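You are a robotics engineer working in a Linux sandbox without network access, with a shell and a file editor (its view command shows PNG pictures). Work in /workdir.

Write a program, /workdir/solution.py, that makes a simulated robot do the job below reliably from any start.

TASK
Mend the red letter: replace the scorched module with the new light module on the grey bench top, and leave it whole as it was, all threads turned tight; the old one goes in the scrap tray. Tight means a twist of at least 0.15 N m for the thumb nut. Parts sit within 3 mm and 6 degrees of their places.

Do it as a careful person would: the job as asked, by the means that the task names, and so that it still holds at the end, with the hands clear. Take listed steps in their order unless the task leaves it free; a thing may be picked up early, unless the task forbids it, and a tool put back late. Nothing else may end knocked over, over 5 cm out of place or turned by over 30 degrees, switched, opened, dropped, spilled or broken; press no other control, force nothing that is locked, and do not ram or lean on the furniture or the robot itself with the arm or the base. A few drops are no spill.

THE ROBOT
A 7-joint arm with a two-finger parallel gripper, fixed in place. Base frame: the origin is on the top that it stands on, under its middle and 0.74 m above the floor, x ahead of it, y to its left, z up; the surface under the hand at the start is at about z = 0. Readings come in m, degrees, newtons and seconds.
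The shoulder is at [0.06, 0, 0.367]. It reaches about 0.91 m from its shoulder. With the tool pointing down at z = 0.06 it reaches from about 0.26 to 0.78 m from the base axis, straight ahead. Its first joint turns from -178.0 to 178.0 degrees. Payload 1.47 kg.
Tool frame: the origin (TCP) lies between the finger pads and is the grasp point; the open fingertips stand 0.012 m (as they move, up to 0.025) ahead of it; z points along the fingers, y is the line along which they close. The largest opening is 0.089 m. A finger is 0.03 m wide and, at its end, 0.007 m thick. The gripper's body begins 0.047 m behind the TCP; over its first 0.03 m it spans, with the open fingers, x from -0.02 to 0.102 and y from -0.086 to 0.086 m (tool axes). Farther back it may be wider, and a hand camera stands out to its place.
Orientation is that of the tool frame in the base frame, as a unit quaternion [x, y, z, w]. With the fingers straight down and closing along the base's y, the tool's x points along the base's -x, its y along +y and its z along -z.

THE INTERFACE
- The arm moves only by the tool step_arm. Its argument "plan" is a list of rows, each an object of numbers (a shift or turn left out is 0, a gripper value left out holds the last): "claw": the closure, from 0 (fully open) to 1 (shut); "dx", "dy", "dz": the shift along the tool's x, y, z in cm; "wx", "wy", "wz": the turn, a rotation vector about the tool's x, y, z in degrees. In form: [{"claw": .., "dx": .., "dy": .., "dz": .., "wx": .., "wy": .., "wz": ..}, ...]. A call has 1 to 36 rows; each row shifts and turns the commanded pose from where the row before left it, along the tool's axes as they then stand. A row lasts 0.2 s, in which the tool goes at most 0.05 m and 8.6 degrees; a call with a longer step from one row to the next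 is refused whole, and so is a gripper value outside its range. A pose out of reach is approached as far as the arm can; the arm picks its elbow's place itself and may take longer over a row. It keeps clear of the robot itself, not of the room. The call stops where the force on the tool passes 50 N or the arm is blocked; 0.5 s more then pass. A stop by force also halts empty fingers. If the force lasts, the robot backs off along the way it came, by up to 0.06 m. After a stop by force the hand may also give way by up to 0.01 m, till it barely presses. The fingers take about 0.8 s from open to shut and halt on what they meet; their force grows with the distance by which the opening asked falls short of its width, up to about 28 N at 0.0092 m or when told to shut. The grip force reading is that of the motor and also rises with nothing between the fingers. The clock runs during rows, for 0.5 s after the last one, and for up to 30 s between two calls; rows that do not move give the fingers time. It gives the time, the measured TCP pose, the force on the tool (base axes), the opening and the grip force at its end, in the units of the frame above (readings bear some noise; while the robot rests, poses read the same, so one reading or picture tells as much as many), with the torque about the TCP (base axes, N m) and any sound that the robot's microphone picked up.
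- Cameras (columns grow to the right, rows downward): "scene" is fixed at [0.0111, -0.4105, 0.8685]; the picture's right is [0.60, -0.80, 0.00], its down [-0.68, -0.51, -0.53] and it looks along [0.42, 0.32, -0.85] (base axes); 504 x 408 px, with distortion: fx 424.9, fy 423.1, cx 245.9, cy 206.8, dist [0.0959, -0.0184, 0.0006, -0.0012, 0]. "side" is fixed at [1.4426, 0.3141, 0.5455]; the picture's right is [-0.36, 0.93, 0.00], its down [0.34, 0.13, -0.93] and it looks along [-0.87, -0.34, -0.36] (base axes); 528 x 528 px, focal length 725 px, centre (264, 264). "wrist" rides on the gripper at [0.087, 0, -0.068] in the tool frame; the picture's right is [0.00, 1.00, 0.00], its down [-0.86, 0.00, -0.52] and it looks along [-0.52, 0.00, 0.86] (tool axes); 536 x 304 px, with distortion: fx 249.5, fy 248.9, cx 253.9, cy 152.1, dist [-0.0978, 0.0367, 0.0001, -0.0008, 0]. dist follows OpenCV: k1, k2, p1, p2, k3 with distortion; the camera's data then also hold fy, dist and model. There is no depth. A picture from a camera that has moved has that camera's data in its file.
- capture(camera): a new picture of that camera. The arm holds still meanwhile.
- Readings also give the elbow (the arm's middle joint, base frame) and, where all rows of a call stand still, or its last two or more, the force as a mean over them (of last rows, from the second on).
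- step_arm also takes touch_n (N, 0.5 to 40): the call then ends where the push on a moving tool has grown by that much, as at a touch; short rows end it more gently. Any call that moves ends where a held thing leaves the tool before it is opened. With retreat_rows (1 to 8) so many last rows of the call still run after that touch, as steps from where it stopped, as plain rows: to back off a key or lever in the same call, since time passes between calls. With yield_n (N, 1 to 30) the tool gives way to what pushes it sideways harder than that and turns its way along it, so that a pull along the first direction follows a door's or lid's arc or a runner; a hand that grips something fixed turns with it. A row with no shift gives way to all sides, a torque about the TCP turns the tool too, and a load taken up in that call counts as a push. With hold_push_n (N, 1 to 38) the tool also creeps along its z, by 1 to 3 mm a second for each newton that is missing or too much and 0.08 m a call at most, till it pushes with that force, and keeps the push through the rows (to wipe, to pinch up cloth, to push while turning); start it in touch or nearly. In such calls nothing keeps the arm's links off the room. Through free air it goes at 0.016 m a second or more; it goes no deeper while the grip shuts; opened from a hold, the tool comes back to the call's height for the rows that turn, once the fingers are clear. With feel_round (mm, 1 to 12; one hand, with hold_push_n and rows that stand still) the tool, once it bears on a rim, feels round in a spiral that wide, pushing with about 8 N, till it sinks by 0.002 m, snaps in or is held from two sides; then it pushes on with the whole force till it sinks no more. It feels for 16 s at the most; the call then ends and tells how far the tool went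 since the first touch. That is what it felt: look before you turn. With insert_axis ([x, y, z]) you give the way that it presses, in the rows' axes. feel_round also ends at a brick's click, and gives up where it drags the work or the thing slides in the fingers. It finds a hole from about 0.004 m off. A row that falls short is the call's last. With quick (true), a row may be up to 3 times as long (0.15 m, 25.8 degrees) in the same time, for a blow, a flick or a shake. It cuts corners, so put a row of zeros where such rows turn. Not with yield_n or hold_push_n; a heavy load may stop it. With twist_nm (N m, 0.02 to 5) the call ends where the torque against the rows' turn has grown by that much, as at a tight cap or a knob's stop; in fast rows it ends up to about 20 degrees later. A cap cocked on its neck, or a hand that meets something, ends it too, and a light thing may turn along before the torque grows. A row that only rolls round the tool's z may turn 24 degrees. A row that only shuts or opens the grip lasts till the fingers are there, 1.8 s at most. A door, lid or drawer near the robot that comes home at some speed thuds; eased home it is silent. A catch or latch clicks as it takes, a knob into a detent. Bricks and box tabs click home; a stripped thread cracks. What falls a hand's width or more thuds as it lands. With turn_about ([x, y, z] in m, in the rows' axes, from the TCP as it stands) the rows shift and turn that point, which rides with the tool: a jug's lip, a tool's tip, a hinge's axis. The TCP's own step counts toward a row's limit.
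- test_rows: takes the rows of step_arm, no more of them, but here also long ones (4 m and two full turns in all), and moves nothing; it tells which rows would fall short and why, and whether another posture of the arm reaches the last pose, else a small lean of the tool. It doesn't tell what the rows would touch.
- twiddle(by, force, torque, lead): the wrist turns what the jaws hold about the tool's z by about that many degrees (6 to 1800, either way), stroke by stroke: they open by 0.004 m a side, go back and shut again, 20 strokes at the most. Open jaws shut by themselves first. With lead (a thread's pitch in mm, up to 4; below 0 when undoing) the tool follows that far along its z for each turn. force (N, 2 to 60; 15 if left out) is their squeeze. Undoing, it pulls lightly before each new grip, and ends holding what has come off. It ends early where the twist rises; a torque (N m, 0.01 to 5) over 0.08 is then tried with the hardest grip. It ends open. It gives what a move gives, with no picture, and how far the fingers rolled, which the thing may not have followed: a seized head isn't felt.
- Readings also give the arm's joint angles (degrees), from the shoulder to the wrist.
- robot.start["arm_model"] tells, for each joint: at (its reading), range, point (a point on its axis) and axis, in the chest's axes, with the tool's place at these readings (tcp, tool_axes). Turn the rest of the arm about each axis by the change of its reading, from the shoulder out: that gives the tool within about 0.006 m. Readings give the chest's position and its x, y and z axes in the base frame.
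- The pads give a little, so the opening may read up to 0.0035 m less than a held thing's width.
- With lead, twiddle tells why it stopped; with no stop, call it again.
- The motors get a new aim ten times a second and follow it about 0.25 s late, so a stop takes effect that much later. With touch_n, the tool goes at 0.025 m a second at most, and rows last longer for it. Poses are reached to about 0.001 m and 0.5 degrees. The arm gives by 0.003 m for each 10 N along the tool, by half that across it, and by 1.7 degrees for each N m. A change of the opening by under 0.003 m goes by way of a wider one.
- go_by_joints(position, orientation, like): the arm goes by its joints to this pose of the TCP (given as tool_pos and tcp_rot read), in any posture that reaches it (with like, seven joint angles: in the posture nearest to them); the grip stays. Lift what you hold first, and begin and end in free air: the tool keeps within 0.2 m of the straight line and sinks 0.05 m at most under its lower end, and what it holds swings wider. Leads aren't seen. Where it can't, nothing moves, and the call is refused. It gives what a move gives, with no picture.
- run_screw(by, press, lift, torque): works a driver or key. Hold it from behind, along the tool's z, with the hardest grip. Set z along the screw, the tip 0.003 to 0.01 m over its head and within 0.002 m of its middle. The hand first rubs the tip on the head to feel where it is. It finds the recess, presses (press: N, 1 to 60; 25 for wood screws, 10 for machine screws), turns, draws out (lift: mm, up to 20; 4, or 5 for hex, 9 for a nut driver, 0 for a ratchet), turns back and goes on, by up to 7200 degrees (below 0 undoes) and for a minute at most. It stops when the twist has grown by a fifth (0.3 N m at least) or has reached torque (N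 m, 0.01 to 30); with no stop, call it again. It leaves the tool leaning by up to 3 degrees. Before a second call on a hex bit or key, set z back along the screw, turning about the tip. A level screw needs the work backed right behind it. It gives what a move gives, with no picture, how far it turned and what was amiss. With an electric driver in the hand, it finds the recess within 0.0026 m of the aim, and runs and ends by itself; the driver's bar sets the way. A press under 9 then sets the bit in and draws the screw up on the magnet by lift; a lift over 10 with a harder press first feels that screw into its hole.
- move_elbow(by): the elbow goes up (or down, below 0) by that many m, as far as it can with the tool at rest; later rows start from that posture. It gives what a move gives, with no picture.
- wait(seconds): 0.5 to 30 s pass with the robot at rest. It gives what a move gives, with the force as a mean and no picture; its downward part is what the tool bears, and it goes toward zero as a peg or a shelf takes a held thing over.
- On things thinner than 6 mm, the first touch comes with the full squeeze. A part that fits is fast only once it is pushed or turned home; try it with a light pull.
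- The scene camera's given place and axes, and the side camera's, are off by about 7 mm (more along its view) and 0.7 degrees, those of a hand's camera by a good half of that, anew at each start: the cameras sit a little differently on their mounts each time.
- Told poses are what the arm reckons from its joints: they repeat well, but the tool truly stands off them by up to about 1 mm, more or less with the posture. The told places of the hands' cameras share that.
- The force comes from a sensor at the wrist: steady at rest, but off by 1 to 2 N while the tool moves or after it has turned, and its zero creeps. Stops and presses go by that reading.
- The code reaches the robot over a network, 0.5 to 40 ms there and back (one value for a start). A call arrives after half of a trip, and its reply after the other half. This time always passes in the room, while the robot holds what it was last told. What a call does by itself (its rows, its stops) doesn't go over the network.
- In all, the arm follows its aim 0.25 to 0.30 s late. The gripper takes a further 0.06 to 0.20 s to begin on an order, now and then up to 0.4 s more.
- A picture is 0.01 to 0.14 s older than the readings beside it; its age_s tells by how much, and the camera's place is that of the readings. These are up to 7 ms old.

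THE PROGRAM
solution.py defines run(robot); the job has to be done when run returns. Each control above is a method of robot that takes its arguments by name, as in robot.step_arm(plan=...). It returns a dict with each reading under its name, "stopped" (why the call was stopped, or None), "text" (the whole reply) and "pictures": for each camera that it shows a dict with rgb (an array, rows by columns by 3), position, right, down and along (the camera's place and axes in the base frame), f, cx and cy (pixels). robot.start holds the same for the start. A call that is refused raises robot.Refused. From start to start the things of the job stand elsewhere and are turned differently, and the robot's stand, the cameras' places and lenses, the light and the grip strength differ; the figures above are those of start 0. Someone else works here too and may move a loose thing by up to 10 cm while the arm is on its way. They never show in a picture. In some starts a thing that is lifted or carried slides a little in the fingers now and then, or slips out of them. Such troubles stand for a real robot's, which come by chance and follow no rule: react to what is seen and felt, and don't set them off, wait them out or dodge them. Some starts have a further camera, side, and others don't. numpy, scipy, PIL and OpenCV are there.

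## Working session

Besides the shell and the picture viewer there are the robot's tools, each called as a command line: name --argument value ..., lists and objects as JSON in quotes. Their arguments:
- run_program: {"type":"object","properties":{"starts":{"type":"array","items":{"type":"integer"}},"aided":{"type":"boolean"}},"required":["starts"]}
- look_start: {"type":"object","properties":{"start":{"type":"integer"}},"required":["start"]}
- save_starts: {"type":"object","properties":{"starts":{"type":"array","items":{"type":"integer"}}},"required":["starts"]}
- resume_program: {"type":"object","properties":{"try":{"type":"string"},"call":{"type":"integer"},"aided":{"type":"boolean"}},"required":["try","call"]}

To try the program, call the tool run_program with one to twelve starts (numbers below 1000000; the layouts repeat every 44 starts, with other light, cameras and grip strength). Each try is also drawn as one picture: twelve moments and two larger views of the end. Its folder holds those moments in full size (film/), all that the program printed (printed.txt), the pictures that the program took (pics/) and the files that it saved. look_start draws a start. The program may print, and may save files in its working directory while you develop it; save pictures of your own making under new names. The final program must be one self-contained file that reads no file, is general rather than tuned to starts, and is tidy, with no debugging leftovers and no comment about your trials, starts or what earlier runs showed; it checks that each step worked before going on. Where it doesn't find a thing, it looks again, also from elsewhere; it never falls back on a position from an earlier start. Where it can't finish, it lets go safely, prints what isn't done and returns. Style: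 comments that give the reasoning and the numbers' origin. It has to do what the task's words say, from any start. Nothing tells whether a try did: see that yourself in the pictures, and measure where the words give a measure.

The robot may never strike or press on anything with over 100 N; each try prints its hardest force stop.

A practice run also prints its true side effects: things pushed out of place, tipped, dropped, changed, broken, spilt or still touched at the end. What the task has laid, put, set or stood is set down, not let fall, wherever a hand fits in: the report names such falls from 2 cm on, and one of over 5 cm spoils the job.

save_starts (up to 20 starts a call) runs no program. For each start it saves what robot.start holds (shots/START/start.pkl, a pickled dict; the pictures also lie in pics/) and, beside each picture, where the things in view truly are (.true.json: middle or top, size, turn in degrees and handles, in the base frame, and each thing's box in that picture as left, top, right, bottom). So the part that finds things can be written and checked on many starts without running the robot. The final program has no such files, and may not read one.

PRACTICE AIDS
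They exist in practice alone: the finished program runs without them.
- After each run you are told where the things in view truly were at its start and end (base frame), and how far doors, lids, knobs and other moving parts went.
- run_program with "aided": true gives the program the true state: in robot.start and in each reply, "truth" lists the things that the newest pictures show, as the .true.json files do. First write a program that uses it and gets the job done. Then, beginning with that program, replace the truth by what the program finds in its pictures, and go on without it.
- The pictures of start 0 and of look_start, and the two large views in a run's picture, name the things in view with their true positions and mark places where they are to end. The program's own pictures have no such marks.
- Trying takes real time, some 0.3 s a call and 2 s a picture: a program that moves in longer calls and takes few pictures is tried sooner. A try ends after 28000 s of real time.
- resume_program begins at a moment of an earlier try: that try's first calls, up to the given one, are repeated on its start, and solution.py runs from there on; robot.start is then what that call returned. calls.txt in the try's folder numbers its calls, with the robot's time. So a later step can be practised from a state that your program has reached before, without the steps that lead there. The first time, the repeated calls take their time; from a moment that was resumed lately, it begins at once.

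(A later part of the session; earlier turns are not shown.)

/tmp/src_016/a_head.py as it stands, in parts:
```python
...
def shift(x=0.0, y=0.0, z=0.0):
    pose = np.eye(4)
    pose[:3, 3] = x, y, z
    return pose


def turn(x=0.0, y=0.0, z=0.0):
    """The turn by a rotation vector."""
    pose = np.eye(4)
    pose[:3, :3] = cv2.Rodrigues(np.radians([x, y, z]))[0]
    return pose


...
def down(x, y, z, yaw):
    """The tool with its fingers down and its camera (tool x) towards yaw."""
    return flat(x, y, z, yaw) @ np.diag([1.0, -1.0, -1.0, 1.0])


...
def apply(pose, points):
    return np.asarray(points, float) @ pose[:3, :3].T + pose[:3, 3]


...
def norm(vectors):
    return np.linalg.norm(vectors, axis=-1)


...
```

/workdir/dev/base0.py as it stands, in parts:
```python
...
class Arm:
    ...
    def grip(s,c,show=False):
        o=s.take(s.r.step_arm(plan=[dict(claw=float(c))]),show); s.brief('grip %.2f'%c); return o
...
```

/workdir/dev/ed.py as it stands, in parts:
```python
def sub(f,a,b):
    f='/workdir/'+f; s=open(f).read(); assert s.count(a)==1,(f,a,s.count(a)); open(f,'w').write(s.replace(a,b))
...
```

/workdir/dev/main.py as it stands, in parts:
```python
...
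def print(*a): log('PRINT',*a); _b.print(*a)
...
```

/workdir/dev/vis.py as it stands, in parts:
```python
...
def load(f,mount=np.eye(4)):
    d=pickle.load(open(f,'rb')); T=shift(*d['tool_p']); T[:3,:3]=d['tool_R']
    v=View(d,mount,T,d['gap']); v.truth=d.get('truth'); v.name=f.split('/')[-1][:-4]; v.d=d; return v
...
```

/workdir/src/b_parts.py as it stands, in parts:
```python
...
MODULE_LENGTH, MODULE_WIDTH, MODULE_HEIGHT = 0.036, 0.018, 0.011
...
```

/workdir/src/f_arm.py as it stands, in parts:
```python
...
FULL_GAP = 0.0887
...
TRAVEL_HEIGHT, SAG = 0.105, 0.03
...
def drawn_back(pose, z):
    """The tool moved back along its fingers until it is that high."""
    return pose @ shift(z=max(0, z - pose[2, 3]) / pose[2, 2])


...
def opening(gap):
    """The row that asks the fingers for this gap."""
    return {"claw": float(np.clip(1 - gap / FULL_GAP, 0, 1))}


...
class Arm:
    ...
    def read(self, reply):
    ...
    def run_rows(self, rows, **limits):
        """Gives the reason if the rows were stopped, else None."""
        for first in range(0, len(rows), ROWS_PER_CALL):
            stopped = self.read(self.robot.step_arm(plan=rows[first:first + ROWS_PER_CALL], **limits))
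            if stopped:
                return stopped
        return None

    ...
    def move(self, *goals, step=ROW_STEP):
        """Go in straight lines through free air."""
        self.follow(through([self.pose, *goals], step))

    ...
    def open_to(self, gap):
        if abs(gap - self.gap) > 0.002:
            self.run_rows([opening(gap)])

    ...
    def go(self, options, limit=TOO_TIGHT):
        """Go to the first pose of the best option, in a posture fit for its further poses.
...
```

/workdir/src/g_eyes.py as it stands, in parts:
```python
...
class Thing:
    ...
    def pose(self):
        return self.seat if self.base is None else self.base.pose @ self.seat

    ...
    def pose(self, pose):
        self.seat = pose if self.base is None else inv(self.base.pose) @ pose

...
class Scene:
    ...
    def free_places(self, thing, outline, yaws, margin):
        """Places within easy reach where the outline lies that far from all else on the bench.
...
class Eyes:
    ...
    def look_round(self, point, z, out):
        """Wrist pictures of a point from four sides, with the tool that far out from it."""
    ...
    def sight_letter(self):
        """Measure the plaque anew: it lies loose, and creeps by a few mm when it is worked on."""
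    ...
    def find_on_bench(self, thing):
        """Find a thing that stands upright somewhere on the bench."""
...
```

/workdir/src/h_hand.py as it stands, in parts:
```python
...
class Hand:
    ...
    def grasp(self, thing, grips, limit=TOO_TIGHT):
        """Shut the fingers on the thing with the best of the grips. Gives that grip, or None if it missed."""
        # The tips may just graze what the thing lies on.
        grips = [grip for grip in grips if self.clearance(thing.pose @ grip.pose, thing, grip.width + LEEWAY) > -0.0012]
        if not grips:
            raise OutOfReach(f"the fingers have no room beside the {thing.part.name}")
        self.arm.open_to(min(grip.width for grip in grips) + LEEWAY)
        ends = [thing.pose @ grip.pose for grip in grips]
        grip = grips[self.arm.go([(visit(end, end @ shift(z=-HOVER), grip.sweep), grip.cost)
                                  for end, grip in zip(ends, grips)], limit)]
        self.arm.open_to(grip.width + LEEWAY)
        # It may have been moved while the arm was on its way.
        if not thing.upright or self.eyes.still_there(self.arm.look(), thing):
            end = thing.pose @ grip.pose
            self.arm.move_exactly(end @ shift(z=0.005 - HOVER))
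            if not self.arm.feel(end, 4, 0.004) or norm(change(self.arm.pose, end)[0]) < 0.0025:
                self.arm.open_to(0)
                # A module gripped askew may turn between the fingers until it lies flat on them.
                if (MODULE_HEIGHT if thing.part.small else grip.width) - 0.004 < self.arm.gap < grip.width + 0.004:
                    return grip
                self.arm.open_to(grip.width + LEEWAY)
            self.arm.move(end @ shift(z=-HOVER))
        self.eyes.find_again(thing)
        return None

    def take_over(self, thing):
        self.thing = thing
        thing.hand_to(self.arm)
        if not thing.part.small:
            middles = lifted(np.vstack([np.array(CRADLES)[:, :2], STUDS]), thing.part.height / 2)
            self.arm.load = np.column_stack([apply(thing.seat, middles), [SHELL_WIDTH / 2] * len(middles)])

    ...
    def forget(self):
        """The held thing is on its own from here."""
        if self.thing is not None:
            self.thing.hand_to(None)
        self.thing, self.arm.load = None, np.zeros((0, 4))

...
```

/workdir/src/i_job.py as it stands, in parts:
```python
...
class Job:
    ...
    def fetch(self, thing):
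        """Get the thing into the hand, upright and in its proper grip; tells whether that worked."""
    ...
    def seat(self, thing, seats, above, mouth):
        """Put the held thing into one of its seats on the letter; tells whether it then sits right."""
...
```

```bash
cd /workdir && cat src/i_job.py; cat dev/build.sh dev/wrap.py dev/main.py
```

```text
# ---------------------------------------------------------------- the job

# The nut is bored out over its first 3 mm, so it rides on the stud's end at this height.
# From there it takes 6 turns of 1 mm pitch to reach the shell.
NUT_LEAD_IN, PITCH = 0.003, 0.001
NUT_FREE = STUD_TOP - NUT_LEAD_IN
THREAD = 360 * (NUT_FREE - SHELL_TOP) / PITCH
# 0.15 N m is asked, and the reading may be off by 0.03. A weak grip may slip before the first figure.
TWISTS = (0.24, 0.21, 0.18)
# Free places on the plaque, clear of the fingers that grip shell and plate.
NUT_RESTS = ((0.065, 0.085), (0.065, 0.025), (0.025, 0.060), (0.025, 0.100))
# The plate is parked across the crook of the shell, where the fingertips have room to pass it.
# Its centre of mass then lies 0.02 within its supports.
ACROSS_SHELL = flat(-0.0114, -0.0466, SHELL_HEIGHT, -165)
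# The task allows 3 mm and 6 degrees; a little is kept back for the error of measuring.
SEAT_SHIFT, SEAT_TURN = 0.0026, 5
ATTEMPTS = 6


def roll_rows(angle, per_row=ROW_ROLL):
    count = max(1, int(np.ceil(abs(angle) / per_row)))
    return [{"wz": float(angle / count)} for _ in range(count)]


class Job:
    def __init__(self, robot):
        self.scene = Scene()
        self.arm = Arm(robot, self.scene.room)
        self.eyes = Eyes(self.arm, self.scene)
        self.hand = Hand(self.arm, self.eyes, self.scene)
        self.letter, self.cradle = self.scene.letter, None
        self.sweeps = (180, 120, 60)

    def steps(self):
        scene = self.scene
        return [("find the letter", self.eyes.survey),
                ("take off the first thumb nut", partial(self.take_off_nut, scene.nuts[0])),
                ("take off the second thumb nut", partial(self.take_off_nut, scene.nuts[1])),
                ("take off the shell", self.take_off_shell),
                ("take off the reflector plate", self.take_off_plate),
                ("put the scorched module in the scrap tray", self.scrap_old_module),
                ("fit the new module", self.fit_new_module),
                ("put back the reflector plate", self.put_back_plate),
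                ("put back the shell", self.put_back_shell),
                ("screw the first thumb nut tight", partial(self.put_back_nut, scene.nuts[0], STUDS[0])),
                ("screw the second thumb nut tight", partial(self.put_back_nut, scene.nuts[1], STUDS[1])),
                ("check the finished letter", self.check_letter)]

    # ------------------------------------------------------------ moving a thing, whatever befalls it

    def transfer(self, thing, base, put):
        """Pick the thing up and call put, until that tells that it lies on the base as it should."""
        for _ in range(ATTEMPTS):
            try:
                if self.fetch(thing) and put():
                    return
                if self.hand.thing is thing:
                    # Either it or the base isn't where it is thought to be: begin afresh with an empty hand.
                    self.put_aside(thing)
                    self.eyes.find_again(base)
            except Lost:
                self.hand.forget()
                self.arm.move(drawn_back(self.arm.pose, TRAVEL_HEIGHT + 0.02))
                self.eyes.find_loose(thing)
            except OutOfReach:
                if not self.on_stud(thing):
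                    raise
                # The arm has less room than foreseen: leave the nut on its stud, and go on with shorter strokes.
                self.sweeps = self.sweeps[1:] or self.sweeps
                self.hand.forget()
                thing.hand_to(self.letter)
                self.hand.back_off()
        raise Trouble(f"the {thing.part.name} couldn't be brought to its place")

    def fetch(self, thing):
        """Get the thing into the hand, upright and in its proper grip; tells whether that worked."""
        for _ in range(ATTEMPTS):
            if self.on_stud(thing):
                if self.unscrew(thing):
                    return True
                continue
            try:
                if tilt_of(thing.pose) < (2 if thing.part.small else 30):
                    if self.hand.pick(thing, GRIPS[thing.part], TOO_TIGHT / 2 if thing.part.small else TOO_TIGHT):
                        return True
                    continue
            except OutOfReach:
                pass
            if not thing.part.small:
                raise Trouble(f"the {thing.part.name} lies where it can't be gripped")
            scrap = thing.part is SCORCHED_MODULE
            if self.hand.pick(thing, leaning_grips(thing, not scrap)):
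                if scrap:
                    return True
                self.put_aside(thing)
        return False

    def put_aside(self, thing):
        """Set the held thing on the bare bench, with room for the fingers beside it; tells whether it is upright."""
        for margin in (0.07, 0.03) if thing.part.small else (0.04, 0.022):
            if self.hand.set_down(None, self.places_aside(thing, margin)):
                return thing.upright
        raise Trouble(f"there is no free place for the {thing.part.name}")

    def places_aside(self, thing, margin):
        outline, yaws = thing.part.shape.points, range(-180, 180, 30)
        if thing.part is RED_SHELL:
            outline = np.vstack([outline, apply(ACROSS_SHELL, PLATE.points)])
        if not thing.part.small:
            return self.scene.free_places(thing, outline, yaws, margin)
        # A small thing is set down as upright as the hand can lean; it topples the rest of the way.
        held = min((down(0, 0, 0, 0) @ turn(y=lean) @ thing.seat for lean in LEANS), key=tilt_of)
        places = [Place(spot.seat @ turn(z=yaw) @ self.resting(thing, held), spot.cost)
                  for spot in self.scene.free_places(thing, outline, [0], margin)[:6] for yaw in yaws]
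        # The fingers' lower corner may land first, but the thing mustn't be let fall far.
        return [place for place in places if self.hand.clearance(self.hand.tool_for(place.seat), thing, 0.05) > -0.015]

    @staticmethod
    def resting(thing, pose):
        """The same attitude, with the thing's middle over the origin and its lowest corner on the ground."""
        return shift(*-apply(pose, thing.part.middle)[:2], -apply(pose, thing.part.corners)[:, 2].min()) @ pose

    def seat(self, thing, seats, above, mouth):
        """Put the held thing into one of its seats on the letter; tells whether it then sits right."""
        place = self.hand.bring(self.letter, [Place(seat) for seat in seats], above)
        if place is None or not self.hand.insert(place.seat, mouth, 0.002):
            return False
        self.hand.release(self.letter, self.letter.pose @ place.seat)
        step, rotation = change(thing.seat, place.seat)
        return norm(step) < SEAT_SHIFT and norm(rotation) < SEAT_TURN

    # ------------------------------------------------------------ the thumb nuts

    def on_stud(self, thing):
        seat = inv(self.letter.pose) @ thing.pose
        return (thing.part is THUMB_NUT and tilt_of(seat) < 45 and seat[2, 3] > SHELL_TOP - 0.003
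                and min(apart(seat, shift(*stud)) for stud in STUDS) < 0.004)

    def new_grip(self, angle, lower=0.0):
        """Let go of the nut, roll back by that angle and grip it again."""
        rows = roll_rows(angle)
        rows[0]["dz"] = float(100 * lower)
        self.arm.roll([opening(NUT_WIDTH + 0.008), *rows, opening(0)])
        if self.arm.gap < NUT_WIDTH - 0.005:
            raise Lost("the thumb nut fell off its stud")

    def unscrew(self, nut):
        """Turn a nut off its stud and hold it just above; tells whether it could be gripped.

        The first stroke is a half one: gripped anew across it, the nut is centred both ways.
        """
        nut.pose = flat(*nut.pose[:3, 3], yaw_of(nut.pose))
        grip = self.hand.grasp(nut, [upright_grip(0, 0, NUT_TIPS, roll, NUT_WIDTH, cost, -sweep)
                                     for roll, sweep, cost in strokes(self.sweeps)])
        if grip is None:
            return False
        angle, to_go = grip.sweep / 2, 360 * (NUT_FREE - nut.pose[2, 3]) / PITCH
        while to_go > -1.2 * THREAD:
            # The hand rises after the nut, never before it, so that it presses the loose plaque down.
            rise = PITCH * np.clip(to_go, 0, -angle) / 360
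            self.arm.roll([*roll_rows(angle), {"dz": float(-100 * rise)}])
            nut.pose, to_go = raised(nut.pose, rise), to_go + angle
            if to_go < -120:
                # The letter weighs more than this pull.
                low = self.arm.pose
                if not self.arm.feel(raised(low, 0.006), 3, 0.001):
                    nut.pose = self.arm.pose @ inv(grip.pose)
                    self.hand.take_over(nut)
                    return True
                self.arm.move(low)
            self.new_grip(-angle)
            angle = grip.sweep
        raise Trouble("the thumb nut doesn't come off")

    def screw_down(self, sweep):
        """Turn the held nut down its stud; tells whether it went all the way."""
        angle, turned, early_stops = sweep / 2, 0, 0
        slid = self.hand.thing.seat[2, 3] - GRIPS[THUMB_NUT][0].pose[2, 3]
        while turned < 2 * THREAD and early_stops < 2:
            sink, first = PITCH * np.clip(THREAD - turned, 0, angle) / 360, yaw_of(self.arm.pose)
            # A stop comes late, so the last turn is made slowly.
            rows = [{"dz": float(100 * sink)}, *roll_rows(angle, ROW_ROLL if turned < THREAD - 400 else 10)]
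            stopped = self.arm.roll(rows, twist_nm=0.1)
            if stopped:
                angle = wrap(first - yaw_of(self.arm.pose) - 90) + 90
            self.new_grip(-angle, slid * (slid > 0.001))
            angle, turned, slid = sweep, turned + angle, 0
            if stopped and turned > THREAD - 540:
                return True
            # Stiff so early, it is cocked on the thread and must not be forced.
            early_stops = early_stops + 1 if stopped else 0
        return False

    def tighten(self, sweep):
        angle = min(sweep, 105)
        for twist in TWISTS:
            if self.arm.roll(roll_rows(angle, 3), twist_nm=twist):
                return
            self.new_grip(-angle)
        raise Trouble("the fingers slip on the thumb nut before it is tight")

    def take_off_nut(self, nut):
        def put():
            rests = [flat(x, y, PLAQUE_TOP, yaw) for x, y in NUT_RESTS for yaw in range(0, 360, 45)]
            free = [Place(rest) for rest in rests if all(
                apart(self.letter.pose @ rest, other.pose) > 0.05 for other in self.scene.nuts if other is not nut)]
            return self.hand.set_down(self.letter, free) and nut.upright

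        self.eyes.sight_letter()
        self.transfer(nut, self.letter, put)

    def put_back_nut(self, nut, stud):
        def put():
            place = self.hand.bring(self.letter, [Place(flat(*stud, NUT_FREE, roll), cost, sweep)
                                                  for roll, sweep, cost in strokes(self.sweeps)], 0.025)
            if place is None or not self.hand.insert(place.seat, NUT_LEAD_IN, NUT_LEAD_IN / 2):
                return False
            down_home = self.screw_down(place.sweep)
            if down_home:
                self.tighten(place.sweep)
            seat = shift(*stud, SHELL_TOP if down_home else NUT_FREE)
            self.hand.release(self.letter, self.letter.pose @ seat)
            return down_home and norm(change(nut.seat, seat)[0]) < SEAT_SHIFT

        self.eyes.sight_letter()
        self.transfer(nut, self.letter, put)

    # ------------------------------------------------------------ shell, plate and modules

    def take_off_shell(self):
        self.eyes.take_overview()
        self.eyes.sight_letter()
        self.eyes.map_bench()
        self.transfer(self.scene.shell, None, partial(self.put_aside, self.scene.shell))

    def take_off_plate(self):
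        plate, shell = self.scene.plate, self.scene.shell
        self.eyes.sight_letter()
        self.transfer(plate, shell, lambda: self.hand.set_down(shell, [Place(ACROSS_SHELL)]) and plate.upright)

    def find_scorched(self):
        view = self.eyes.sight_letter()
        top = lifted(np.vstack([oblong(0.03, 0.014), oblong(0.012, 0.014)]), MODULE_HEIGHT)
        shades = [np.median(view.colours(view.project(apply(module.pose, top)))) for module in self.scene.modules]
        if min(shades) > 0.6 * np.median(shades):
            raise Trouble("no module looks scorched")
        old = self.scene.modules[np.argmin(shades)]
        old.part, self.cradle = SCORCHED_MODULE, old.seat
        return old

    def scrap_old_module(self):
        def put():
            lying = self.resting(old, old.pose)
            places = [Place(flat(0, 0, TRAY_FLOOR, yaw) @ lying) for yaw in range(0, 360, 30)]
            return self.hand.set_down(tray, places) and apart(old.pose, tray.pose) < (TRAY_WIDTH - MODULE_LENGTH) / 2

        tray = self.scene.tray
        self.eyes.find_on_bench(tray)
        old = self.find_scorched()
        self.transfer(old, tray, put)

    def fit_new_module(self):
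        module, seats = self.scene.new_module, [self.cradle, self.cradle @ turn(z=180)]
        self.eyes.find_on_bench(module)
        self.transfer(module, self.letter, partial(self.seat, module, seats, 0.025, CRADLE_TOP - BOARD_TOP))

    def put_back_plate(self):
        plate, mouth = self.scene.plate, STUD_TOP - PLATE_SEAT
        self.eyes.sight_letter()
        self.transfer(plate, self.letter, partial(self.seat, plate, [shift(z=PLATE_SEAT)], mouth + SAG, mouth))

    def put_back_shell(self):
        # The studs meet the holes in its top when it is 0.014 over the plaque.
        shell, above = self.scene.shell, STUD_TOP - PLAQUE_TOP + SAG
        self.eyes.sight_letter()
        self.transfer(shell, self.letter, partial(self.seat, shell, [shift(z=PLAQUE_TOP)], above, 0.014))

    def check_letter(self):
        view, shell = self.eyes.sight_letter(), self.scene.shell
        if not self.eyes.confirm(view, shell) or apart(shell.pose, self.letter.pose) > 0.003:
            raise Trouble("the shell isn't seen in its place")
        tops = apply(self.letter.pose, lifted(STUDS, SHELL_TOP + NUT_HEIGHT))
        if any(yellowness(view.colours(view.project(top[None])))[0] < 0.3 for top in tops[view.shows(tops)]):
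            raise Trouble("a thumb nut isn't seen on its stud")


def run(robot):
    job = Job(robot)
    steps = job.steps()
    for done, (_, step) in enumerate(steps):
        try:
            step()
        except (Trouble, robot.Refused) as trouble:
            print(f"Stopped, because {trouble}. Not done: {'; '.join(name for name, _ in steps[done:])}.")
            try:
                job.hand.let_go()
            except (Trouble, robot.Refused) as further:
                print(f"The hand couldn't be drawn back, because {further}.")
            return
    print("The letter is mended.")
#!/bin/bash
# build.sh [extra dev files]: dev build with logging;  build.sh final: tidy build
cd /workdir
if [ "$1" = final ]; then cat src/[a-z]_*.py > solution.py; else cat src/[a-z]_*.py "$@" dev/wrap.py dev/main.py > solution.py; fi
python -c "import ast;ast.parse(open('solution.py').read())" && wc -l solution.py

# ================= dev only
import pickle, time as _time, builtins as _b, traceback as _tb
np.set_printoptions(precision=2, suppress=True, linewidth=200)
_T0=_time.time(); _LOG=open('log.txt','w')
def log(*a): _b.print('%.0f'%(_time.time()-_T0),*a,file=_LOG,flush=True)
def ps(T): return 'None' if T is None else '(%.1f %.1f %.1f y%.1f t%.1f)'%(*(T[:3,3]*1000),yaw_of(T),min(tilt_of(T),180-tilt_of(T)))
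class Spy:
    def __init__(s,r): s.r=r; s.start=r.start; s.Refused=r.Refused; s.n=0; s.truth=r.start.get('truth'); s.last=r.start
    def __getattr__(s,name):
        def call(**kw):
            try: o=getattr(s.r,name)(**kw)
            except s.Refused as e: log('REFUSED',name,str(e)[:300],np.round(kw.get('like',0)),np.round(kw.get('position',0),3)); raise
            s.n+=1
            if o.get('truth'): s.truth=o['truth']
            if name=='capture':
                d=dict(o['pictures'][kw['camera']]); d.update(truth=o.get('truth'),tool_p=s.last['tool_pos'],tool_R=Rotation.from_quat(s.last['tcp_rot']).as_matrix(),gap=s.last['finger_gap'],cam=kw['camera'])
                pickle.dump(d,open('s_%04d.pkl'%s.n,'wb')); log('#%d cap'%s.n,kw['camera']); return o
            a={k:v for k,v in kw.items() if k not in('plan','orientation','position','like')}
            if 'plan' in kw: a['n']=len(kw['plan'])
            x={k:v for k,v in o.items() if v and k not in ('text','truth','pictures','stops so far','chest position','chest axes','elbow','joint angles','tcp_rot',"joints allow a turn about the tool's z of",'clock','tool_pos','ft_force','mean force','wrist_torque','finger_gap','finger_force') and not k.startswith('stopped in')}
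            if 'tool_pos' in o and name!='test_rows':
                s.last=o; T=shift(*o['tool_pos']); T[:3,:3]=Rotation.from_quat(o['tcp_rot']).as_matrix()
                log('#%d'%s.n,name[:4],' '.join('%s=%s'%kv for kv in a.items()),'t%.0f'%o['clock'],ps(T),'F',o.get('mean force',o['ft_force']),'T',o['wrist_torque'],'g%.1f/%.0f'%(o['finger_gap']*1e3,o['finger_force']),'q',[int(round(q)) for q in o['joint angles']],str(x).replace('the commanded pose now lies on the row','')[:110] if x else '')
            else: log('#%d'%s.n,name,a,str(x)[:400])
            return o
        return call
    def true(s,name):
        return [flat(t['centre'][0],t['centre'][1],t['foot_top_z'][0],t['yaw']) for t in s.truth if t['name']==name and 'centre' in t]
    def tr(s,*names):
        for t in s.truth or []:
            if 'centre' in t and any(n in t['name'] for n in names): log('   T',t['name'],t['centre'],t['yaw'],t['tilt'],t['foot_top_z'])
_fit=fit; _Q=0
def fit(views,shape,guess,*a,**k):
    p,q=_fit(views,shape,guess,*a,**k); _Q or log('   fit',[n for n,v in globals().items() if v is shape],ps(guess),'->',ps(p),'%.2f'%q); return p,q
def _trace(cls,name,fmt=None):
    f=getattr(cls,name)
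    def g(self,*a,**k):
        if fmt is None: log('>>',name,*[x.part.name+ps(x.pose if x.seat is not None else None) if hasattr(x,'part') else x.name for x in a if hasattr(x,'part') or hasattr(x,'name')])
        t=_time.time(); r=f(self,*a,**k)
        if fmt is not None: log('  ',name,fmt(self,a,r),'%.1fs'%(_time.time()-t))
        return r
    setattr(cls,name,g)
_trace(Arm,'plan_rows',lambda s,a,r:'n%d cost %.2f worst %.2f opt %s'%(len(a[0]),*r[:3]))
_trace(Arm,'plan_joints',lambda s,a,r:'cost %.2f worst %.2f opt %d h %.2f %s'%(*r[:3],a[2][0,0],np.round(r[4])))
_trace(Part,'search',lambda s,a,r:s.name+' '+' '.join('%.2f%s'%(x,ps(p)) for x,p in r[:3]))
_cal=calibrate
def calibrate(*a):
    m,p=_cal(*a); log('   mount',m[:3,3]*1e3,change(np.eye(4),m)[1],*map(ps,p)); pickle.dump(m,open('mount.pkl','wb')); return m,p
for _c in (Job,Hand,Eyes):
    for _n in [n for n,v in vars(_c).items() if type(v).__name__=='function' and not n.startswith('_') and n not in ('on_stud','height_over','look_down','clearance','tool_for','steps','new_grip','confirm','still_there','places_aside','check_hold','back_off','forget','take_over','places_round')]: _trace(_c,_n)
_run=run
def print(*a): log('PRINT',*a); _b.print(*a)
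_blobs=blobs
def blobs(v,m,*a):
    r=_blobs(v,m,*a); log('   blobs',m.__name__,*[np.round(x*1e3) for x in r[:6]]); return r
_fp=fallen_pose
def fallen_pose(v,part,point,solids):
    global _Q; _Q=1; r=_fp(v,part,point,solids); _Q=0; log('   fallen',part.name,np.round(point*1e3),ps(r[0]),'tilt %.0f share %.2f'%(tilt_of(r[0]),r[1])); return r
_fl=Eyes.find_loose
def _fl2(s,thing):
    pickle.dump(([([n for n,v in globals().items() if v is sh][0],p) for sh,p in s.scene.solids(thing)],thing.part.name,thing.pose),open('loose_%04d.pkl'%s.arm.robot.n,'wb'))
    _fl(s,thing); log('   FOUND',thing.part.name,ps(thing.pose),'tilt %.0f'%tilt_of(thing.pose),'mid',apply(thing.pose,thing.part.middle)*1e3); s.arm.robot.tr(thing.part.name.replace('red ',''))
Eyes.find_loose=_fl2
_ch=Hand.check_hold
def _ch2(s):
    global _Q; _Q=1; a=s.thing.seat
    try: v=_ch(s)
    finally: _Q=0
    r=s.arm.robot; t=[x for x in r.true(s.thing.part.name.replace('red ','letter ')) if apart(x,s.thing.pose)<0.02] if r.truth else []
    log('   held',s.thing.part.name,'moved',*[np.round(x*k,1) for x,k in zip(change(a,s.thing.seat),(1e3,1))],'share %.2f'%_fit([v],s.thing.part.shape,s.thing.pose,FIXED,2)[1],ps(s.thing.pose),'true',*map(ps,t)); return v
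Hand.check_hold=_ch2
_cf=Eyes.confirm
def _cf2(s,v,t):
    global _Q; _Q=1; a=t.pose; r=_cf(s,v,t); _Q=0
    log('   confirm',t.part.name,ps(a),'->',ps(t.pose),'share %.2f'%_fit([v],t.part.shape,t.pose,LEVEL if not r else FIXED,6 if not r else 2,s.scene.solids(t))[1],'' if r else 'UNSEEN'); return r
Eyes.confirm=_cf2
def run(robot):
    try: _run(globals().get('Spy2',Spy)(robot))
    except Exception: log(_tb.format_exc()); _b.print(_tb.format_exc()[-300:])
    log('END')
```

```bash
cd /workdir && cat dev/vis.py dev/ed.py dev/lg.sh dev/lq.sh; ls dev; ls runs/019_start124 | tail -30; python - <<'E'
import pickle,glob
f=sorted(glob.glob('runs/019_start124/s_*.pkl'))[-1]
d=pickle.load(open(f,'rb'))
for t in d['truth']: print(t)
E
```

```text
import pickle,glob,json,sys,time
PIXEL_ORIGIN=0.5
for f in sorted(glob.glob('/workdir/src/[a-y]_*.py')): exec(compile(open(f).read(),f,'exec'))
np.set_printoptions(precision=2,suppress=True,linewidth=170)
def load(f,mount=np.eye(4)):
    d=pickle.load(open(f,'rb')); T=shift(*d['tool_p']); T[:3,:3]=d['tool_R']
    v=View(d,mount,T,d['gap']); v.truth=d.get('truth'); v.name=f.split('/')[-1][:-4]; v.d=d; return v
def tp(v,name,k=0):
    t=[t for t in v.truth if t['name']==name and 'centre' in t][k]
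    return flat(t['centre'][0],t['centre'][1],t['foot_top_z'][0],t['yaw'])
def ps(T): return '(%.1f %.1f %.1f yaw %.2f tilt %.2f)'%(*(T[:3,3]*1000),yaw_of(T),tilt_of(T))
def draw(v,items,sc=2,crop=None):
    im=cv2.resize(v.rgb.astype(np.uint8),None,fx=sc,fy=sc,interpolation=cv2.INTER_CUBIC); allp=[]
    for it in items:
        pts,sl,m=v.match(it[0],it[1],2,it[2] if len(it)>2 else ())
        if not len(pts): continue
        for p,e in zip((v.project(pts)+.5)*sc-.5,m):
            cv2.circle(im,(int(round(p[0])),int(round(p[1]))),1,(0,255,0) if abs(e)<0.8 else (0,120,255),-1); allp.append(p)
    if crop and allp:
        c=np.mean(allp,0); im=cv2.getRectSubPix(im,(crop,crop),(float(int(c[0]))+.5,float(int(c[1]))+.5))
    cv2.putText(im,getattr(v,'name',''),(3,12),0,0.45,(255,255,0),1)
    return im
def mont(ims,cols,out='/workdir/dev/m.png'):
    h=max(i.shape[0] for i in ims); w=max(i.shape[1] for i in ims)
    ims=[cv2.copyMakeBorder(i,0,h-i.shape[0],0,w-i.shape[1],0) for i in ims]
    while len(ims)%cols: ims.append(ims[0]*0)
    cv2.imwrite(out,np.vstack([np.hstack(ims[k:k+cols]) for k in range(0,len(ims),cols)])[...,::-1])
def sub(f,a,b):
    f='/workdir/'+f; s=open(f).read(); assert s.count(a)==1,(f,a,s.count(a)); open(f,'w').write(s.replace(a,b))
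def between(f,a,b,new):
    f='/workdir/'+f; s=open(f).read(); i=s.index(a); j=s.index(b,i) if b else len(s); open(f,'w').write(s[:i]+new+s[j:])
#!/bin/bash
# lg.sh run from to : compact log
sed -e "s/{'stopped': .stopped in row \([0-9]*\): the force on the tool changed.*/STOP\1/" -e "s/{'stopped': .stopped in row \([0-9]*\): the \(torque\|twist\).*/TWIST\1/" -e 's/ q \[[^]]*\]//' -e 's/, /,/g' -e 's/^[0-9]* //' runs/$1/log.txt | grep -v "cap wrist\|^  File\|^      *[~^]" | awk -v a="$2" -v b="$3" '/^#[0-9]+/{n=substr($1,2)+0} n>=a && n<=b' | cut -c1-${4:-170}
#!/bin/bash
# lq.sh run n : last n lines, with joints, without forces
sed -e "s/{'stopped': .stopped in row \([0-9]*\): the force on the tool changed.*/STOP\1/" -e 's/ F \[[^]]*\] T \[[^]]*\]//' -e 's/, /,/g' -e 's/^[0-9]* //' -e 's/  */ /g' -e 's/; the commanded.*//' runs/$1/log.txt | grep -v "cap wrist\|^ File\|^ *[~^]\|PRINT\|^END\|^ fit\|^ search" | awk -v a="${3:-0}" -v b="${4:-9999}" '/^#[0-9]+/{n=substr($1,2)+0} n>=a && n<=b' | tail -n $2 | cut -c1-230
balls.py
base0.py
bm.py
build.sh
c1.py
corp.py
ed.py
edges.pkl
fit-1.pkl
fit1.pkl
ins.sh
k.py
lg.sh
list.py
list.txt
list2.py
list3.py
lq.sh
m.png
m0.png
m1.png
m2.png
m3.png
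main.py
meas.py
mont.py
mv.py
q1.py
q2.py
q3.py
q4.py
q5.py
q6.py
q7.py
q8.py
rect.py
t1.py
t2.py
t3.py
t4.py
t5.py
t6.py
t7.py
t8.py
view.py
vis.py
wrap.py
x1.py
y1.py
y2.py
y3.py
y4.py
y5.py
y6.py
y7.py
y8.py
z1.py
z2.py
z3.py
s_0288.pkl
s_0290.pkl
s_0292.pkl
s_0294.pkl
s_0296.pkl
s_0298.pkl
s_0300.pkl
s_0302.pkl
s_0304.pkl
s_0306.pkl
s_0308.pkl
s_0310.pkl
s_0312.pkl
s_0314.pkl
s_0316.pkl
s_0318.pkl
s_0320.pkl
s_0322.pkl
s_0324.pkl
s_0326.pkl
s_0328.pkl
s_0330.pkl
s_0332.pkl
s_0334.pkl
s_0336.pkl
s_0338.pkl
s_0340.pkl
s_0342.pkl
s_0344.pkl
solution.py
{'name': 'light module', 'centre': [0.282, -0.011, 0.008], 'size': [0.036, 0.018, 0.016], 'yaw': -147.0, 'tilt': 0, 'foot_top_z': [0.0, 0.017]}
{'name': 'letter shell', 'centre': [0.474, 0.03, 0.03], 'size': [0.152, 0.204, 0.04], 'yaw': -135.0, 'tilt': 0, 'foot_top_z': [0.01, 0.05]}
{'name': 'thumb nut', 'centre': [0.551, 0.02, 0.062], 'size': [0.023, 0.023, 0.014], 'yaw': -91.0, 'tilt': 90, 'foot_top_z': [0.046, 0.077]}
{'name': 'thumb nut', 'centre': [0.384, 0.043, 0.057], 'size': [0.023, 0.023, 0.014], 'yaw': -135.0, 'tilt': 0, 'foot_top_z': [0.05, 0.064]}
{'name': 'scrap tray', 'top': [0.645, 0.157, 0.004], 'size': [0.114, 0.084], 'yaw': -110.0}
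{'name': 'letter plaque', 'centre': [0.475, 0.031, 0.03], 'size': [0.205, 0.25, 0.059], 'yaw': -135.0, 'tilt': 0, 'foot_top_z': [0.0, 0.059]}
{'name': 'leaflet', 'centre': [0.705, -0.105, 0.133], 'size': [0.42, 0.193, 0.265], 'yaw': -137.0, 'tilt': 0, 'foot_top_z': [0.0, 0.265]}
{'name': 'scrap tray', 'centre': [0.645, 0.157, 0.013], 'size': [0.12, 0.09, 0.025], 'yaw': -110.0, 'tilt': 0, 'foot_top_z': [0.0, 0.025]}
```

```bash
cd /workdir && python - <<'E'
exec(open('/workdir/dev/ed.py').read())
sub('src/h_hand.py','''                self.arm.open_to(0)
                # A module gripped askew may turn between the fingers until it lies flat on them.
                if (MODULE_HEIGHT if thing.part.small else grip.width) - 0.004 < self.arm.gap < grip.width + 0.004:
                    return grip
''','''                # A module gripped askew may turn between the fingers until it lies flat on them.
                if self.shut_on(MODULE_HEIGHT if thing.part.small else grip.width, grip.width):
                    return grip
''')
sub('src/h_hand.py','''    def take_over(self, thing):''','''    def shut_on(self, least, most):
        """Shut the fingers; tells whether they hold something of such a width, given that the pads yield.

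        The tips go forward as they shut, so they aren't shut fully over a thing that they have missed.
        """
        for gap in (least - 0.007, 0):
            self.arm.run_rows([opening(gap)])
            if not least - 0.004 < self.arm.gap < most + 0.004:
                return False
        return True

    def take_over(self, thing):''')
E
cat > dev/e1.py <<'E'

# ======= experiment: drop things and record views
import pickle as _pk
class Job(Job):
    def steps(self):
        return [("survey", self.eyes.survey), ("x", self.experiment)]
    def drop(self, thing, name, rng, kind):
        arm, letter = self.arm, self.letter.pose
        spot = {'shell': [(-0.048, 0.02), (-0.04, -0.07), (0.0, -0.074)][rng.integers(3)], 'plaque': (0.05 + rng.uniform(-.02, .02), 0.05 + rng.uniform(-.04, .04))}.get(kind)
        if spot is None:
            p = self.scene.free_places(thing, thing.part.shape.points, [0], 0.08)[0].seat[:3, 3]
        else:
            p = apply(letter, (*spot, 0))
        lean = rng.uniform(-50, -20)
        arm.go([([down(*p[:2], rng.uniform(0.11, 0.14), yaw) @ turn(y=lean) @ turn(x=rng.uniform(-25, 25))], 0) for yaw in range(0, 360, 45)])
        self.hand.forget()
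        arm.open_to(FULL_GAP)
        arm.robot.wait(seconds=2)
        arm.move(drawn_back(arm.pose, 0.16))
        n0 = arm.robot.n
        solids = [([n for n, v in globals().items() if v is sh][0], q) for sh, q in self.scene.solids(thing)]
        far = self.eyes.look_round(p, 0.2, 0.03)
        n1 = arm.robot.n
        others = [apply(t.pose, t.part.middle) for t in self.scene.nuts if t is not thing]
        ts = [t for t in arm.robot.truth if t['name'] == name and 'centre' in t and all(norm(np.array(t['centre']) - o) > 0.012 for o in others)]
        t = min(ts, key=lambda t: norm(np.array(t['centre']) - p))
        c = np.array(t['centre'])
        self.eyes.look_round(c + rng.normal(0, 0.003, 3), TRAVEL_HEIGHT, 0.05)
        _pk.dump(dict(solids=solids, part=thing.part.name, point=p, n=(n0, n1, arm.robot.n), truth=t), open('case_%04d.pkl' % n0, 'wb'))
        print(kind, t['centre'], t['tilt'])
        thing.base, thing.seat = None, shift(*(c - thing.part.middle))
    def experiment(self):
        rng = np.random.default_rng(int(abs(self.letter.pose[0, 3]) * 1e6))
        kinds = list(rng.permutation(['shell', 'plaque', 'bench']))
        m = self.scene.new_module
        self.eyes.find_on_bench(self.scene.tray)
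        self.eyes.find_on_bench(m)
        for nut in self.scene.nuts:
            self.eyes.sight_letter()
            self.fetch(nut)
            self.drop(nut, 'thumb nut', rng, kinds.pop())
        self.fetch(m)
        self.drop(m, 'light module', rng, ['plaque', 'bench'][rng.integers(2)])
E
dev/build.sh dev/e1.py
```

```text
2119 solution.py
```

run_program --starts '[0,5,10,14,18,26,30,34,41,42,58,62]' --aided true

```text
start 0: the program ran to its end; ended at 514 s after 257 calls; force stops 0; side effects: none; picture: runs/021_start0/film.png
truly, at the start (base frame, m): light module middle [0.039, -0.155, 0.008], turned 50.0 degrees; letter shell middle [0.306, -0.165, 0.03], turned 180.0 degrees; thumb nut middle [0.354, -0.247, 0.057], turned 180.0 degrees; thumb nut middle [0.252, -0.091, 0.057], turned 180.0 degrees; scrap tray top [0.66, -0.089, 0.004], turned -144.0 degrees; letter plaque middle [0.307, -0.165, 0.03], turned 180.0 degrees; scrap tray middle [0.66, -0.089, 0.013], turned -144.0 degrees; leaflet middle [0.363, -0.426, 0.133], turned 180.0 degrees
truly, at the end (base frame, m): light module middle [0.306, -0.27, 0.018], turned 120.0 degrees; letter shell middle [0.305, -0.165, 0.03], turned -180.0 degrees; thumb nut middle [0.519, -0.196, 0.007], turned 35.0 degrees; thumb nut middle [0.297, -0.112, 0.057], turned 12.0 degrees; scrap tray top [0.66, -0.089, 0.004], turned -144.0 degrees; letter plaque middle [0.306, -0.165, 0.03], turned -179.0 degrees; leaflet middle [0.363, -0.426, 0.133], turned 180.0 degrees; scrap tray middle [0.66, -0.089, 0.013], turned -144.0 degrees
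bench [0.519, -0.196, 0.007] 180
shell [0.297, -0.112, 0.057] 0
plaque [0.306, -0.27, 0.018] 0
The letter is mended.

start 5: the program ran to its end; ended at 490 s after 238 calls; force stops 0; side effects: none; picture: runs/021_start5/film.png
truly, at the start (base frame, m): light module middle [-0.008, -0.287, 0.008], turned 179.0 degrees; letter shell middle [0.206, -0.265, 0.03], turned 180.0 degrees; thumb nut middle [0.254, -0.347, 0.057], turned 180.0 degrees; thumb nut middle [0.152, -0.191, 0.057], turned 180.0 degrees; scrap tray top [0.491, -0.133, 0.004], turned 147.0 degrees; letter plaque middle [0.207, -0.265, 0.03], turned 180.0 degrees; leaflet middle [0.172, -0.527, 0.133], turned 178.0 degrees; scrap tray middle [0.491, -0.133, 0.013], turned 147.0 degrees
truly, at the end (base frame, m): light module middle [0.502, -0.221, 0.009], turned -173.0 degrees; letter shell middle [0.207, -0.266, 0.03], turned -180.0 degrees; thumb nut middle [0.111, -0.313, 0.017], turned -44.0 degrees; thumb nut middle [0.278, -0.283, 0.057], turned 15.0 degrees; scrap tray top [0.491, -0.133, 0.004], turned 147.0 degrees; scrap tray middle [0.491, -0.133, 0.013], turned 147.0 degrees; letter plaque middle [0.209, -0.266, 0.03], turned -180.0 degrees; leaflet middle [0.172, -0.527, 0.133], turned 178.0 degrees
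plaque [0.11, -0.313, 0.017] 180
shell [0.278, -0.283, 0.057] 0
bench [0.502, -0.221, 0.009] 90
The letter is mended.

start 10: the program ran to its end; ended at 408 s after 188 calls; force stops 0; side effects: none; picture: runs/021_start10/film.png
truly, at the start (base frame, m): light module middle [0.001, -0.393, 0.008], turned 91.0 degrees; letter shell middle [0.206, -0.315, 0.03], turned 180.0 degrees; thumb nut middle [0.254, -0.397, 0.057], turned 180.0 degrees; thumb nut middle [0.152, -0.241, 0.057], turned 180.0 degrees; scrap tray top [0.472, -0.15, 0.004], turned 177.0 degrees; scrap tray middle [0.472, -0.15, 0.013], turned 177.0 degrees; letter plaque middle [0.207, -0.315, 0.03], turned 180.0 degrees
truly, at the end (base frame, m): light module middle [-0.151, -0.427, 0.008], turned -56.0 degrees; letter shell middle [0.206, -0.314, 0.03], turned -179.0 degrees; thumb nut middle [0.437, -0.31, 0.007], turned 175.0 degrees; thumb nut middle [0.168, -0.398, 0.017], turned 69.0 degrees; scrap tray top [0.472, -0.15, 0.004], turned 177.0 degrees; leaflet middle [0.178, -0.567, 0.133], turned 177.0 degrees; letter plaque middle [0.207, -0.314, 0.03], turned -179.0 degrees
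bench [0.437, -0.31, 0.007] 180
plaque [0.168, -0.398, 0.017] 0
bench [-0.151, -0.427, 0.008] 132
The letter is mended.

start 14: the program ran to its end; ended at 381 s after 179 calls; force stops 0; side effects: none; picture: runs/021_start14/film.png
truly, at the start (base frame, m): light module middle [0.055, -0.315, 0.008], turned -174.0 degrees; letter shell middle [0.306, -0.315, 0.03], turned 180.0 degrees; thumb nut middle [0.354, -0.397, 0.057], turned 180.0 degrees; thumb nut middle [0.252, -0.241, 0.057], turned 180.0 degrees; scrap tray top [0.578, -0.348, 0.004], turned 152.0 degrees; leaflet middle [0.405, -0.558, 0.133], turned 179.0 degrees; letter plaque middle [0.307, -0.315, 0.03], turned 180.0 degrees; scrap tray middle [0.578, -0.348, 0.013], turned 152.0 degrees
truly, at the end (base frame, m): light module middle [0.376, -0.049, 0.008], turned 46.0 degrees; letter shell middle [0.306, -0.316, 0.03], turned 180.0 degrees; thumb nut middle [0.344, -0.266, 0.057], turned 106.0 degrees; thumb nut middle [0.062, -0.417, 0.012], turned 79.0 degrees; scrap tray top [0.578, -0.348, 0.004], turned 152.0 degrees; letter plaque middle [0.308, -0.316, 0.03], turned 180.0 degrees; scrap tray middle [0.578, -0.348, 0.013], turned 152.0 degrees
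shell [0.344, -0.265, 0.057] 0
bench [0.062, -0.417, 0.012] 90
bench [0.376, -0.049, 0.008] 132
The letter is mended.

start 18: the program ran to its end; ended at 369 s after 178 calls; force stops 0; side effects: none; picture: runs/021_start18/film.png
truly, at the start (base frame, m): light module middle [0.425, -0.049, 0.008], turned 5.0 degrees; letter shell middle [0.306, -0.315, 0.03], turned -180.0 degrees; thumb nut middle [0.354, -0.397, 0.057], turned 180.0 degrees; thumb nut middle [0.252, -0.241, 0.057], turned 180.0 degrees; scrap tray top [0.589, -0.162, 0.004], turned 146.0 degrees; letter plaque middle [0.308, -0.315, 0.03], turned -180.0 degrees; leaflet middle [0.253, -0.567, 0.133], turned -177.0 degrees; scrap tray middle [0.589, -0.162, 0.013], turned 146.0 degrees
truly, at the end (base frame, m): light module middle [0.178, -0.256, 0.008], turned -177.0 degrees; letter shell middle [0.306, -0.315, 0.03], turned -179.0 degrees; thumb nut middle [0.12, -0.329, 0.007], turned -135.0 degrees; thumb nut middle [0.155, -0.34, 0.012], turned -177.0 degrees; scrap tray top [0.589, -0.162, 0.004], turned 146.0 degrees; letter plaque middle [0.308, -0.315, 0.03], turned -179.0 degrees; leaflet middle [0.253, -0.567, 0.133], turned -177.0 degrees; scrap tray middle [0.589, -0.162, 0.013], turned 146.0 degrees
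bench [0.121, -0.329, 0.007] 180
plaque [0.155, -0.34, 0.012] 90
plaque [0.178, -0.256, 0.008] 0
The letter is mended.

start 26: the program ran to its end; ended at 406 s after 188 calls; force stops 0; side effects: none; picture: runs/021_start26/film.png
truly, at the start (base frame, m): light module middle [0.042, -0.283, 0.008], turned 0.0 degrees; letter shell middle [0.256, -0.315, 0.03], turned -180.0 degrees; thumb nut middle [0.304, -0.397, 0.057], turned 180.0 degrees; thumb nut middle [0.202, -0.241, 0.057], turned 180.0 degrees; scrap tray top [0.587, -0.2, 0.004], turned 157.0 degrees; leaflet middle [0.253, -0.577, 0.133], turned 178.0 degrees; letter plaque middle [0.258, -0.315, 0.03], turned -180.0 degrees
truly, at the end (base frame, m): light module middle [0.459, -0.376, 0.008], turned 131.0 degrees; letter shell middle [0.257, -0.315, 0.03], turned -179.0 degrees; thumb nut middle [0.301, -0.27, 0.057], turned 115.0 degrees; thumb nut middle [0.176, -0.31, 0.017], turned -141.0 degrees; scrap tray top [0.587, -0.2, 0.004], turned 157.0 degrees; letter plaque middle [0.259, -0.315, 0.03], turned -179.0 degrees; leaflet middle [0.253, -0.577, 0.133], turned 178.0 degrees; scrap tray middle [0.587, -0.2, 0.013], turned 157.0 degrees
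shell [0.301, -0.27, 0.057] 0
plaque [0.176, -0.31, 0.017] 180
bench [0.459, -0.376, 0.008] 0
The letter is mended.

start 30: the program ran to its end; ended at 429 s after 199 calls; force stops 0; side effects: none; picture: runs/021_start30/film.png
truly, at the start (base frame, m): light module middle [-0.038, -0.383, 0.008], turned 175.0 degrees; letter shell middle [0.156, -0.315, 0.03], turned 180.0 degrees; thumb nut middle [0.204, -0.397, 0.057], turned 180.0 degrees; thumb nut middle [0.102, -0.241, 0.057], turned 180.0 degrees; scrap tray top [0.443, -0.159, 0.004], turned -165.0 degrees; leaflet middle [0.155, -0.568, 0.133], turned -177.0 degrees; letter plaque middle [0.157, -0.315, 0.03], turned 180.0 degrees; scrap tray middle [0.443, -0.159, 0.013], turned -165.0 degrees
truly, at the end (base frame, m): light module middle [0.121, -0.376, 0.018], turned -180.0 degrees; letter shell middle [0.155, -0.314, 0.03], turned -180.0 degrees; thumb nut middle [0.059, -0.402, 0.017], turned -172.0 degrees; thumb nut middle [0.229, -0.451, 0.012], turned 2.0 degrees; scrap tray top [0.443, -0.159, 0.004], turned -165.0 degrees; letter plaque middle [0.157, -0.314, 0.03], turned -180.0 degrees; leaflet middle [0.155, -0.568, 0.133], turned -177.0 degrees; scrap tray middle [0.443, -0.159, 0.013], turned -165.0 degrees
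plaque [0.06, -0.402, 0.017] 180
bench [0.229, -0.451, 0.012] 90
plaque [0.121, -0.376, 0.018] 0
The letter is mended.

start 34: the program ran to its end; ended at 380 s after 177 calls; force stops 0; side effects: none; picture: runs/021_start34/film.png
truly, at the start (base frame, m): light module middle [0.624, 0.295, 0.008], turned 8.0 degrees; letter shell middle [0.444, 0.315, 0.03], turned 0.0 degrees; thumb nut middle [0.396, 0.397, 0.057], turned 0.0 degrees; thumb nut middle [0.498, 0.241, 0.057], turned 0.0 degrees; scrap tray top [0.223, 0.358, 0.004], turned 23.0 degrees; letter plaque middle [0.442, 0.315, 0.03], turned 0.0 degrees
truly, at the end (base frame, m): light module middle [0.4, 0.083, 0.009], turned -53.0 degrees; letter shell middle [0.444, 0.314, 0.03], turned 0.0 degrees; thumb nut middle [0.421, 0.236, 0.057], turned -91.0 degrees; thumb nut middle [0.544, -0.048, 0.007], turned -151.0 degrees; scrap tray top [0.223, 0.358, 0.004], turned 23.0 degrees; letter plaque middle [0.442, 0.314, 0.03], turned 0.0 degrees; scrap tray middle [0.223, 0.358, 0.013], turned 23.0 degrees
shell [0.422, 0.237, 0.057] 0
bench [0.544, -0.048, 0.007] 180
bench [0.4, 0.083, 0.009] 90
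The letter is mended.

start 41: the program ran to its end; ended at 358 s after 167 calls; force stops 0; side effects: none; picture: runs/021_start41/film.png
truly, at the start (base frame, m): light module middle [0.091, -0.326, 0.008], turned 86.0 degrees; letter shell middle [0.256, -0.315, 0.03], turned 180.0 degrees; thumb nut middle [0.304, -0.397, 0.057], turned 180.0 degrees; thumb nut middle [0.202, -0.241, 0.057], turned 180.0 degrees; scrap tray top [0.482, -0.367, 0.004], turned 167.0 degrees; scrap tray middle [0.482, -0.367, 0.013], turned 167.0 degrees; letter plaque middle [0.257, -0.315, 0.03], turned 180.0 degrees
truly, at the end (base frame, m): light module middle [0.4, -0.188, 0.008], turned -2.0 degrees; letter shell middle [0.255, -0.315, 0.03], turned -179.0 degrees; thumb nut middle [0.199, -0.385, 0.017], turned 54.0 degrees; thumb nut middle [0.566, -0.219, 0.007], turned -69.0 degrees; scrap tray top [0.482, -0.367, 0.004], turned 167.0 degrees; letter plaque middle [0.256, -0.315, 0.03], turned -179.0 degrees; scrap tray middle [0.482, -0.367, 0.013], turned 167.0 degrees; leaflet middle [0.291, -0.576, 0.133], turned 179.0 degrees
plaque [0.199, -0.384, 0.017] 0
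bench [0.566, -0.219, 0.007] 180
Stopped, because what was held slipped out of the fingers. Not done: x.

start 42: the program ran to its end; ended at 400 s after 188 calls; force stops 0; side effects: none; picture: runs/021_start42/film.png
truly, at the start (base frame, m): light module middle [0.338, -0.077, 0.008], turned -11.0 degrees; letter shell middle [0.306, -0.265, 0.03], turned 180.0 degrees; thumb nut middle [0.354, -0.347, 0.057], turned 180.0 degrees; thumb nut middle [0.252, -0.191, 0.057], turned 180.0 degrees; scrap tray top [0.505, -0.094, 0.004], turned -157.0 degrees; letter plaque middle [0.307, -0.265, 0.03], turned 180.0 degrees; leaflet middle [0.282, -0.526, 0.133], turned 179.0 degrees; scrap tray middle [0.505, -0.094, 0.013], turned -157.0 degrees
truly, at the end (base frame, m): light module middle [0.279, -0.334, 0.018], turned 57.0 degrees; letter shell middle [0.307, -0.268, 0.03], turned -180.0 degrees; thumb nut middle [0.312, -0.217, 0.057], turned 108.0 degrees; thumb nut middle [0.288, -0.275, 0.017], turned 55.0 degrees; scrap tray top [0.505, -0.094, 0.004], turned -157.0 degrees; letter plaque middle [0.309, -0.268, 0.03], turned -180.0 degrees; leaflet middle [0.282, -0.526, 0.133], turned 179.0 degrees; scrap tray middle [0.505, -0.094, 0.013], turned -157.0 degrees
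shell [0.311, -0.215, 0.057] 0
plaque [0.288, -0.275, 0.017] 0
plaque [0.279, -0.334, 0.018] 180
The letter is mended.

start 58: the program ran to its end; ended at 409 s after 197 calls; force stops 0; side effects: none; picture: runs/021_start58/film.png
truly, at the start (base frame, m): light module middle [0.055, -0.315, 0.008], turned -174.0 degrees; letter shell middle [0.306, -0.315, 0.03], turned 180.0 degrees; thumb nut middle [0.354, -0.397, 0.057], turned 180.0 degrees; thumb nut middle [0.252, -0.241, 0.057], turned 180.0 degrees; scrap tray top [0.578, -0.348, 0.004], turned 152.0 degrees; letter plaque middle [0.307, -0.315, 0.03], turned 180.0 degrees; scrap tray middle [0.578, -0.348, 0.013], turned 152.0 degrees
truly, at the end (base frame, m): light module middle [0.159, -0.385, 0.008], turned -179.0 degrees; letter shell middle [0.304, -0.313, 0.03], turned -180.0 degrees; thumb nut middle [0.29, -0.282, 0.022], turned -126.0 degrees; thumb nut middle [0.164, -0.514, 0.007], turned -10.0 degrees; scrap tray top [0.578, -0.348, 0.004], turned 152.0 degrees; letter plaque middle [0.306, -0.313, 0.03], turned -180.0 degrees; leaflet middle [0.405, -0.558, 0.133], turned 179.0 degrees; scrap tray middle [0.578, -0.348, 0.013], turned 152.0 degrees
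shell [0.291, -0.283, 0.022] 90
bench [0.164, -0.514, 0.007] 0
plaque [0.159, -0.385, 0.008] 160
The letter is mended.

start 62: the program ran to its end; ended at 370 s after 180 calls; force stops 0; side effects: none; picture: runs/021_start62/film.png
truly, at the start (base frame, m): light module middle [0.425, -0.049, 0.008], turned 5.0 degrees; letter shell middle [0.306, -0.315, 0.03], turned 180.0 degrees; thumb nut middle [0.354, -0.397, 0.057], turned 180.0 degrees; thumb nut middle [0.252, -0.241, 0.057], turned 180.0 degrees; scrap tray top [0.589, -0.162, 0.004], turned 146.0 degrees; letter plaque middle [0.307, -0.315, 0.03], turned 180.0 degrees; scrap tray middle [0.589, -0.162, 0.013], turned 146.0 degrees; leaflet middle [0.253, -0.567, 0.133], turned -177.0 degrees
truly, at the end (base frame, m): light module middle [0.184, -0.355, 0.008], turned 21.0 degrees; reflector plate middle [0.306, -0.314, 0.026], turned 180.0 degrees; letter shell middle [0.306, -0.314, 0.03], turned -180.0 degrees; thumb nut middle [0.087, -0.329, 0.007], turned -32.0 degrees; thumb nut middle [0.266, -0.245, 0.061], turned -2.0 degrees; scrap tray top [0.589, -0.162, 0.004], turned 146.0 degrees; letter plaque middle [0.308, -0.314, 0.03], turned -180.0 degrees; leaflet middle [0.253, -0.567, 0.133], turned -177.0 degrees; scrap tray middle [0.589, -0.162, 0.013], turned 146.0 degrees
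bench [0.087, -0.329, 0.007] 180
shell [0.266, -0.245, 0.061] 90
plaque [0.184, -0.355, 0.008] 132
The letter is mended.
```

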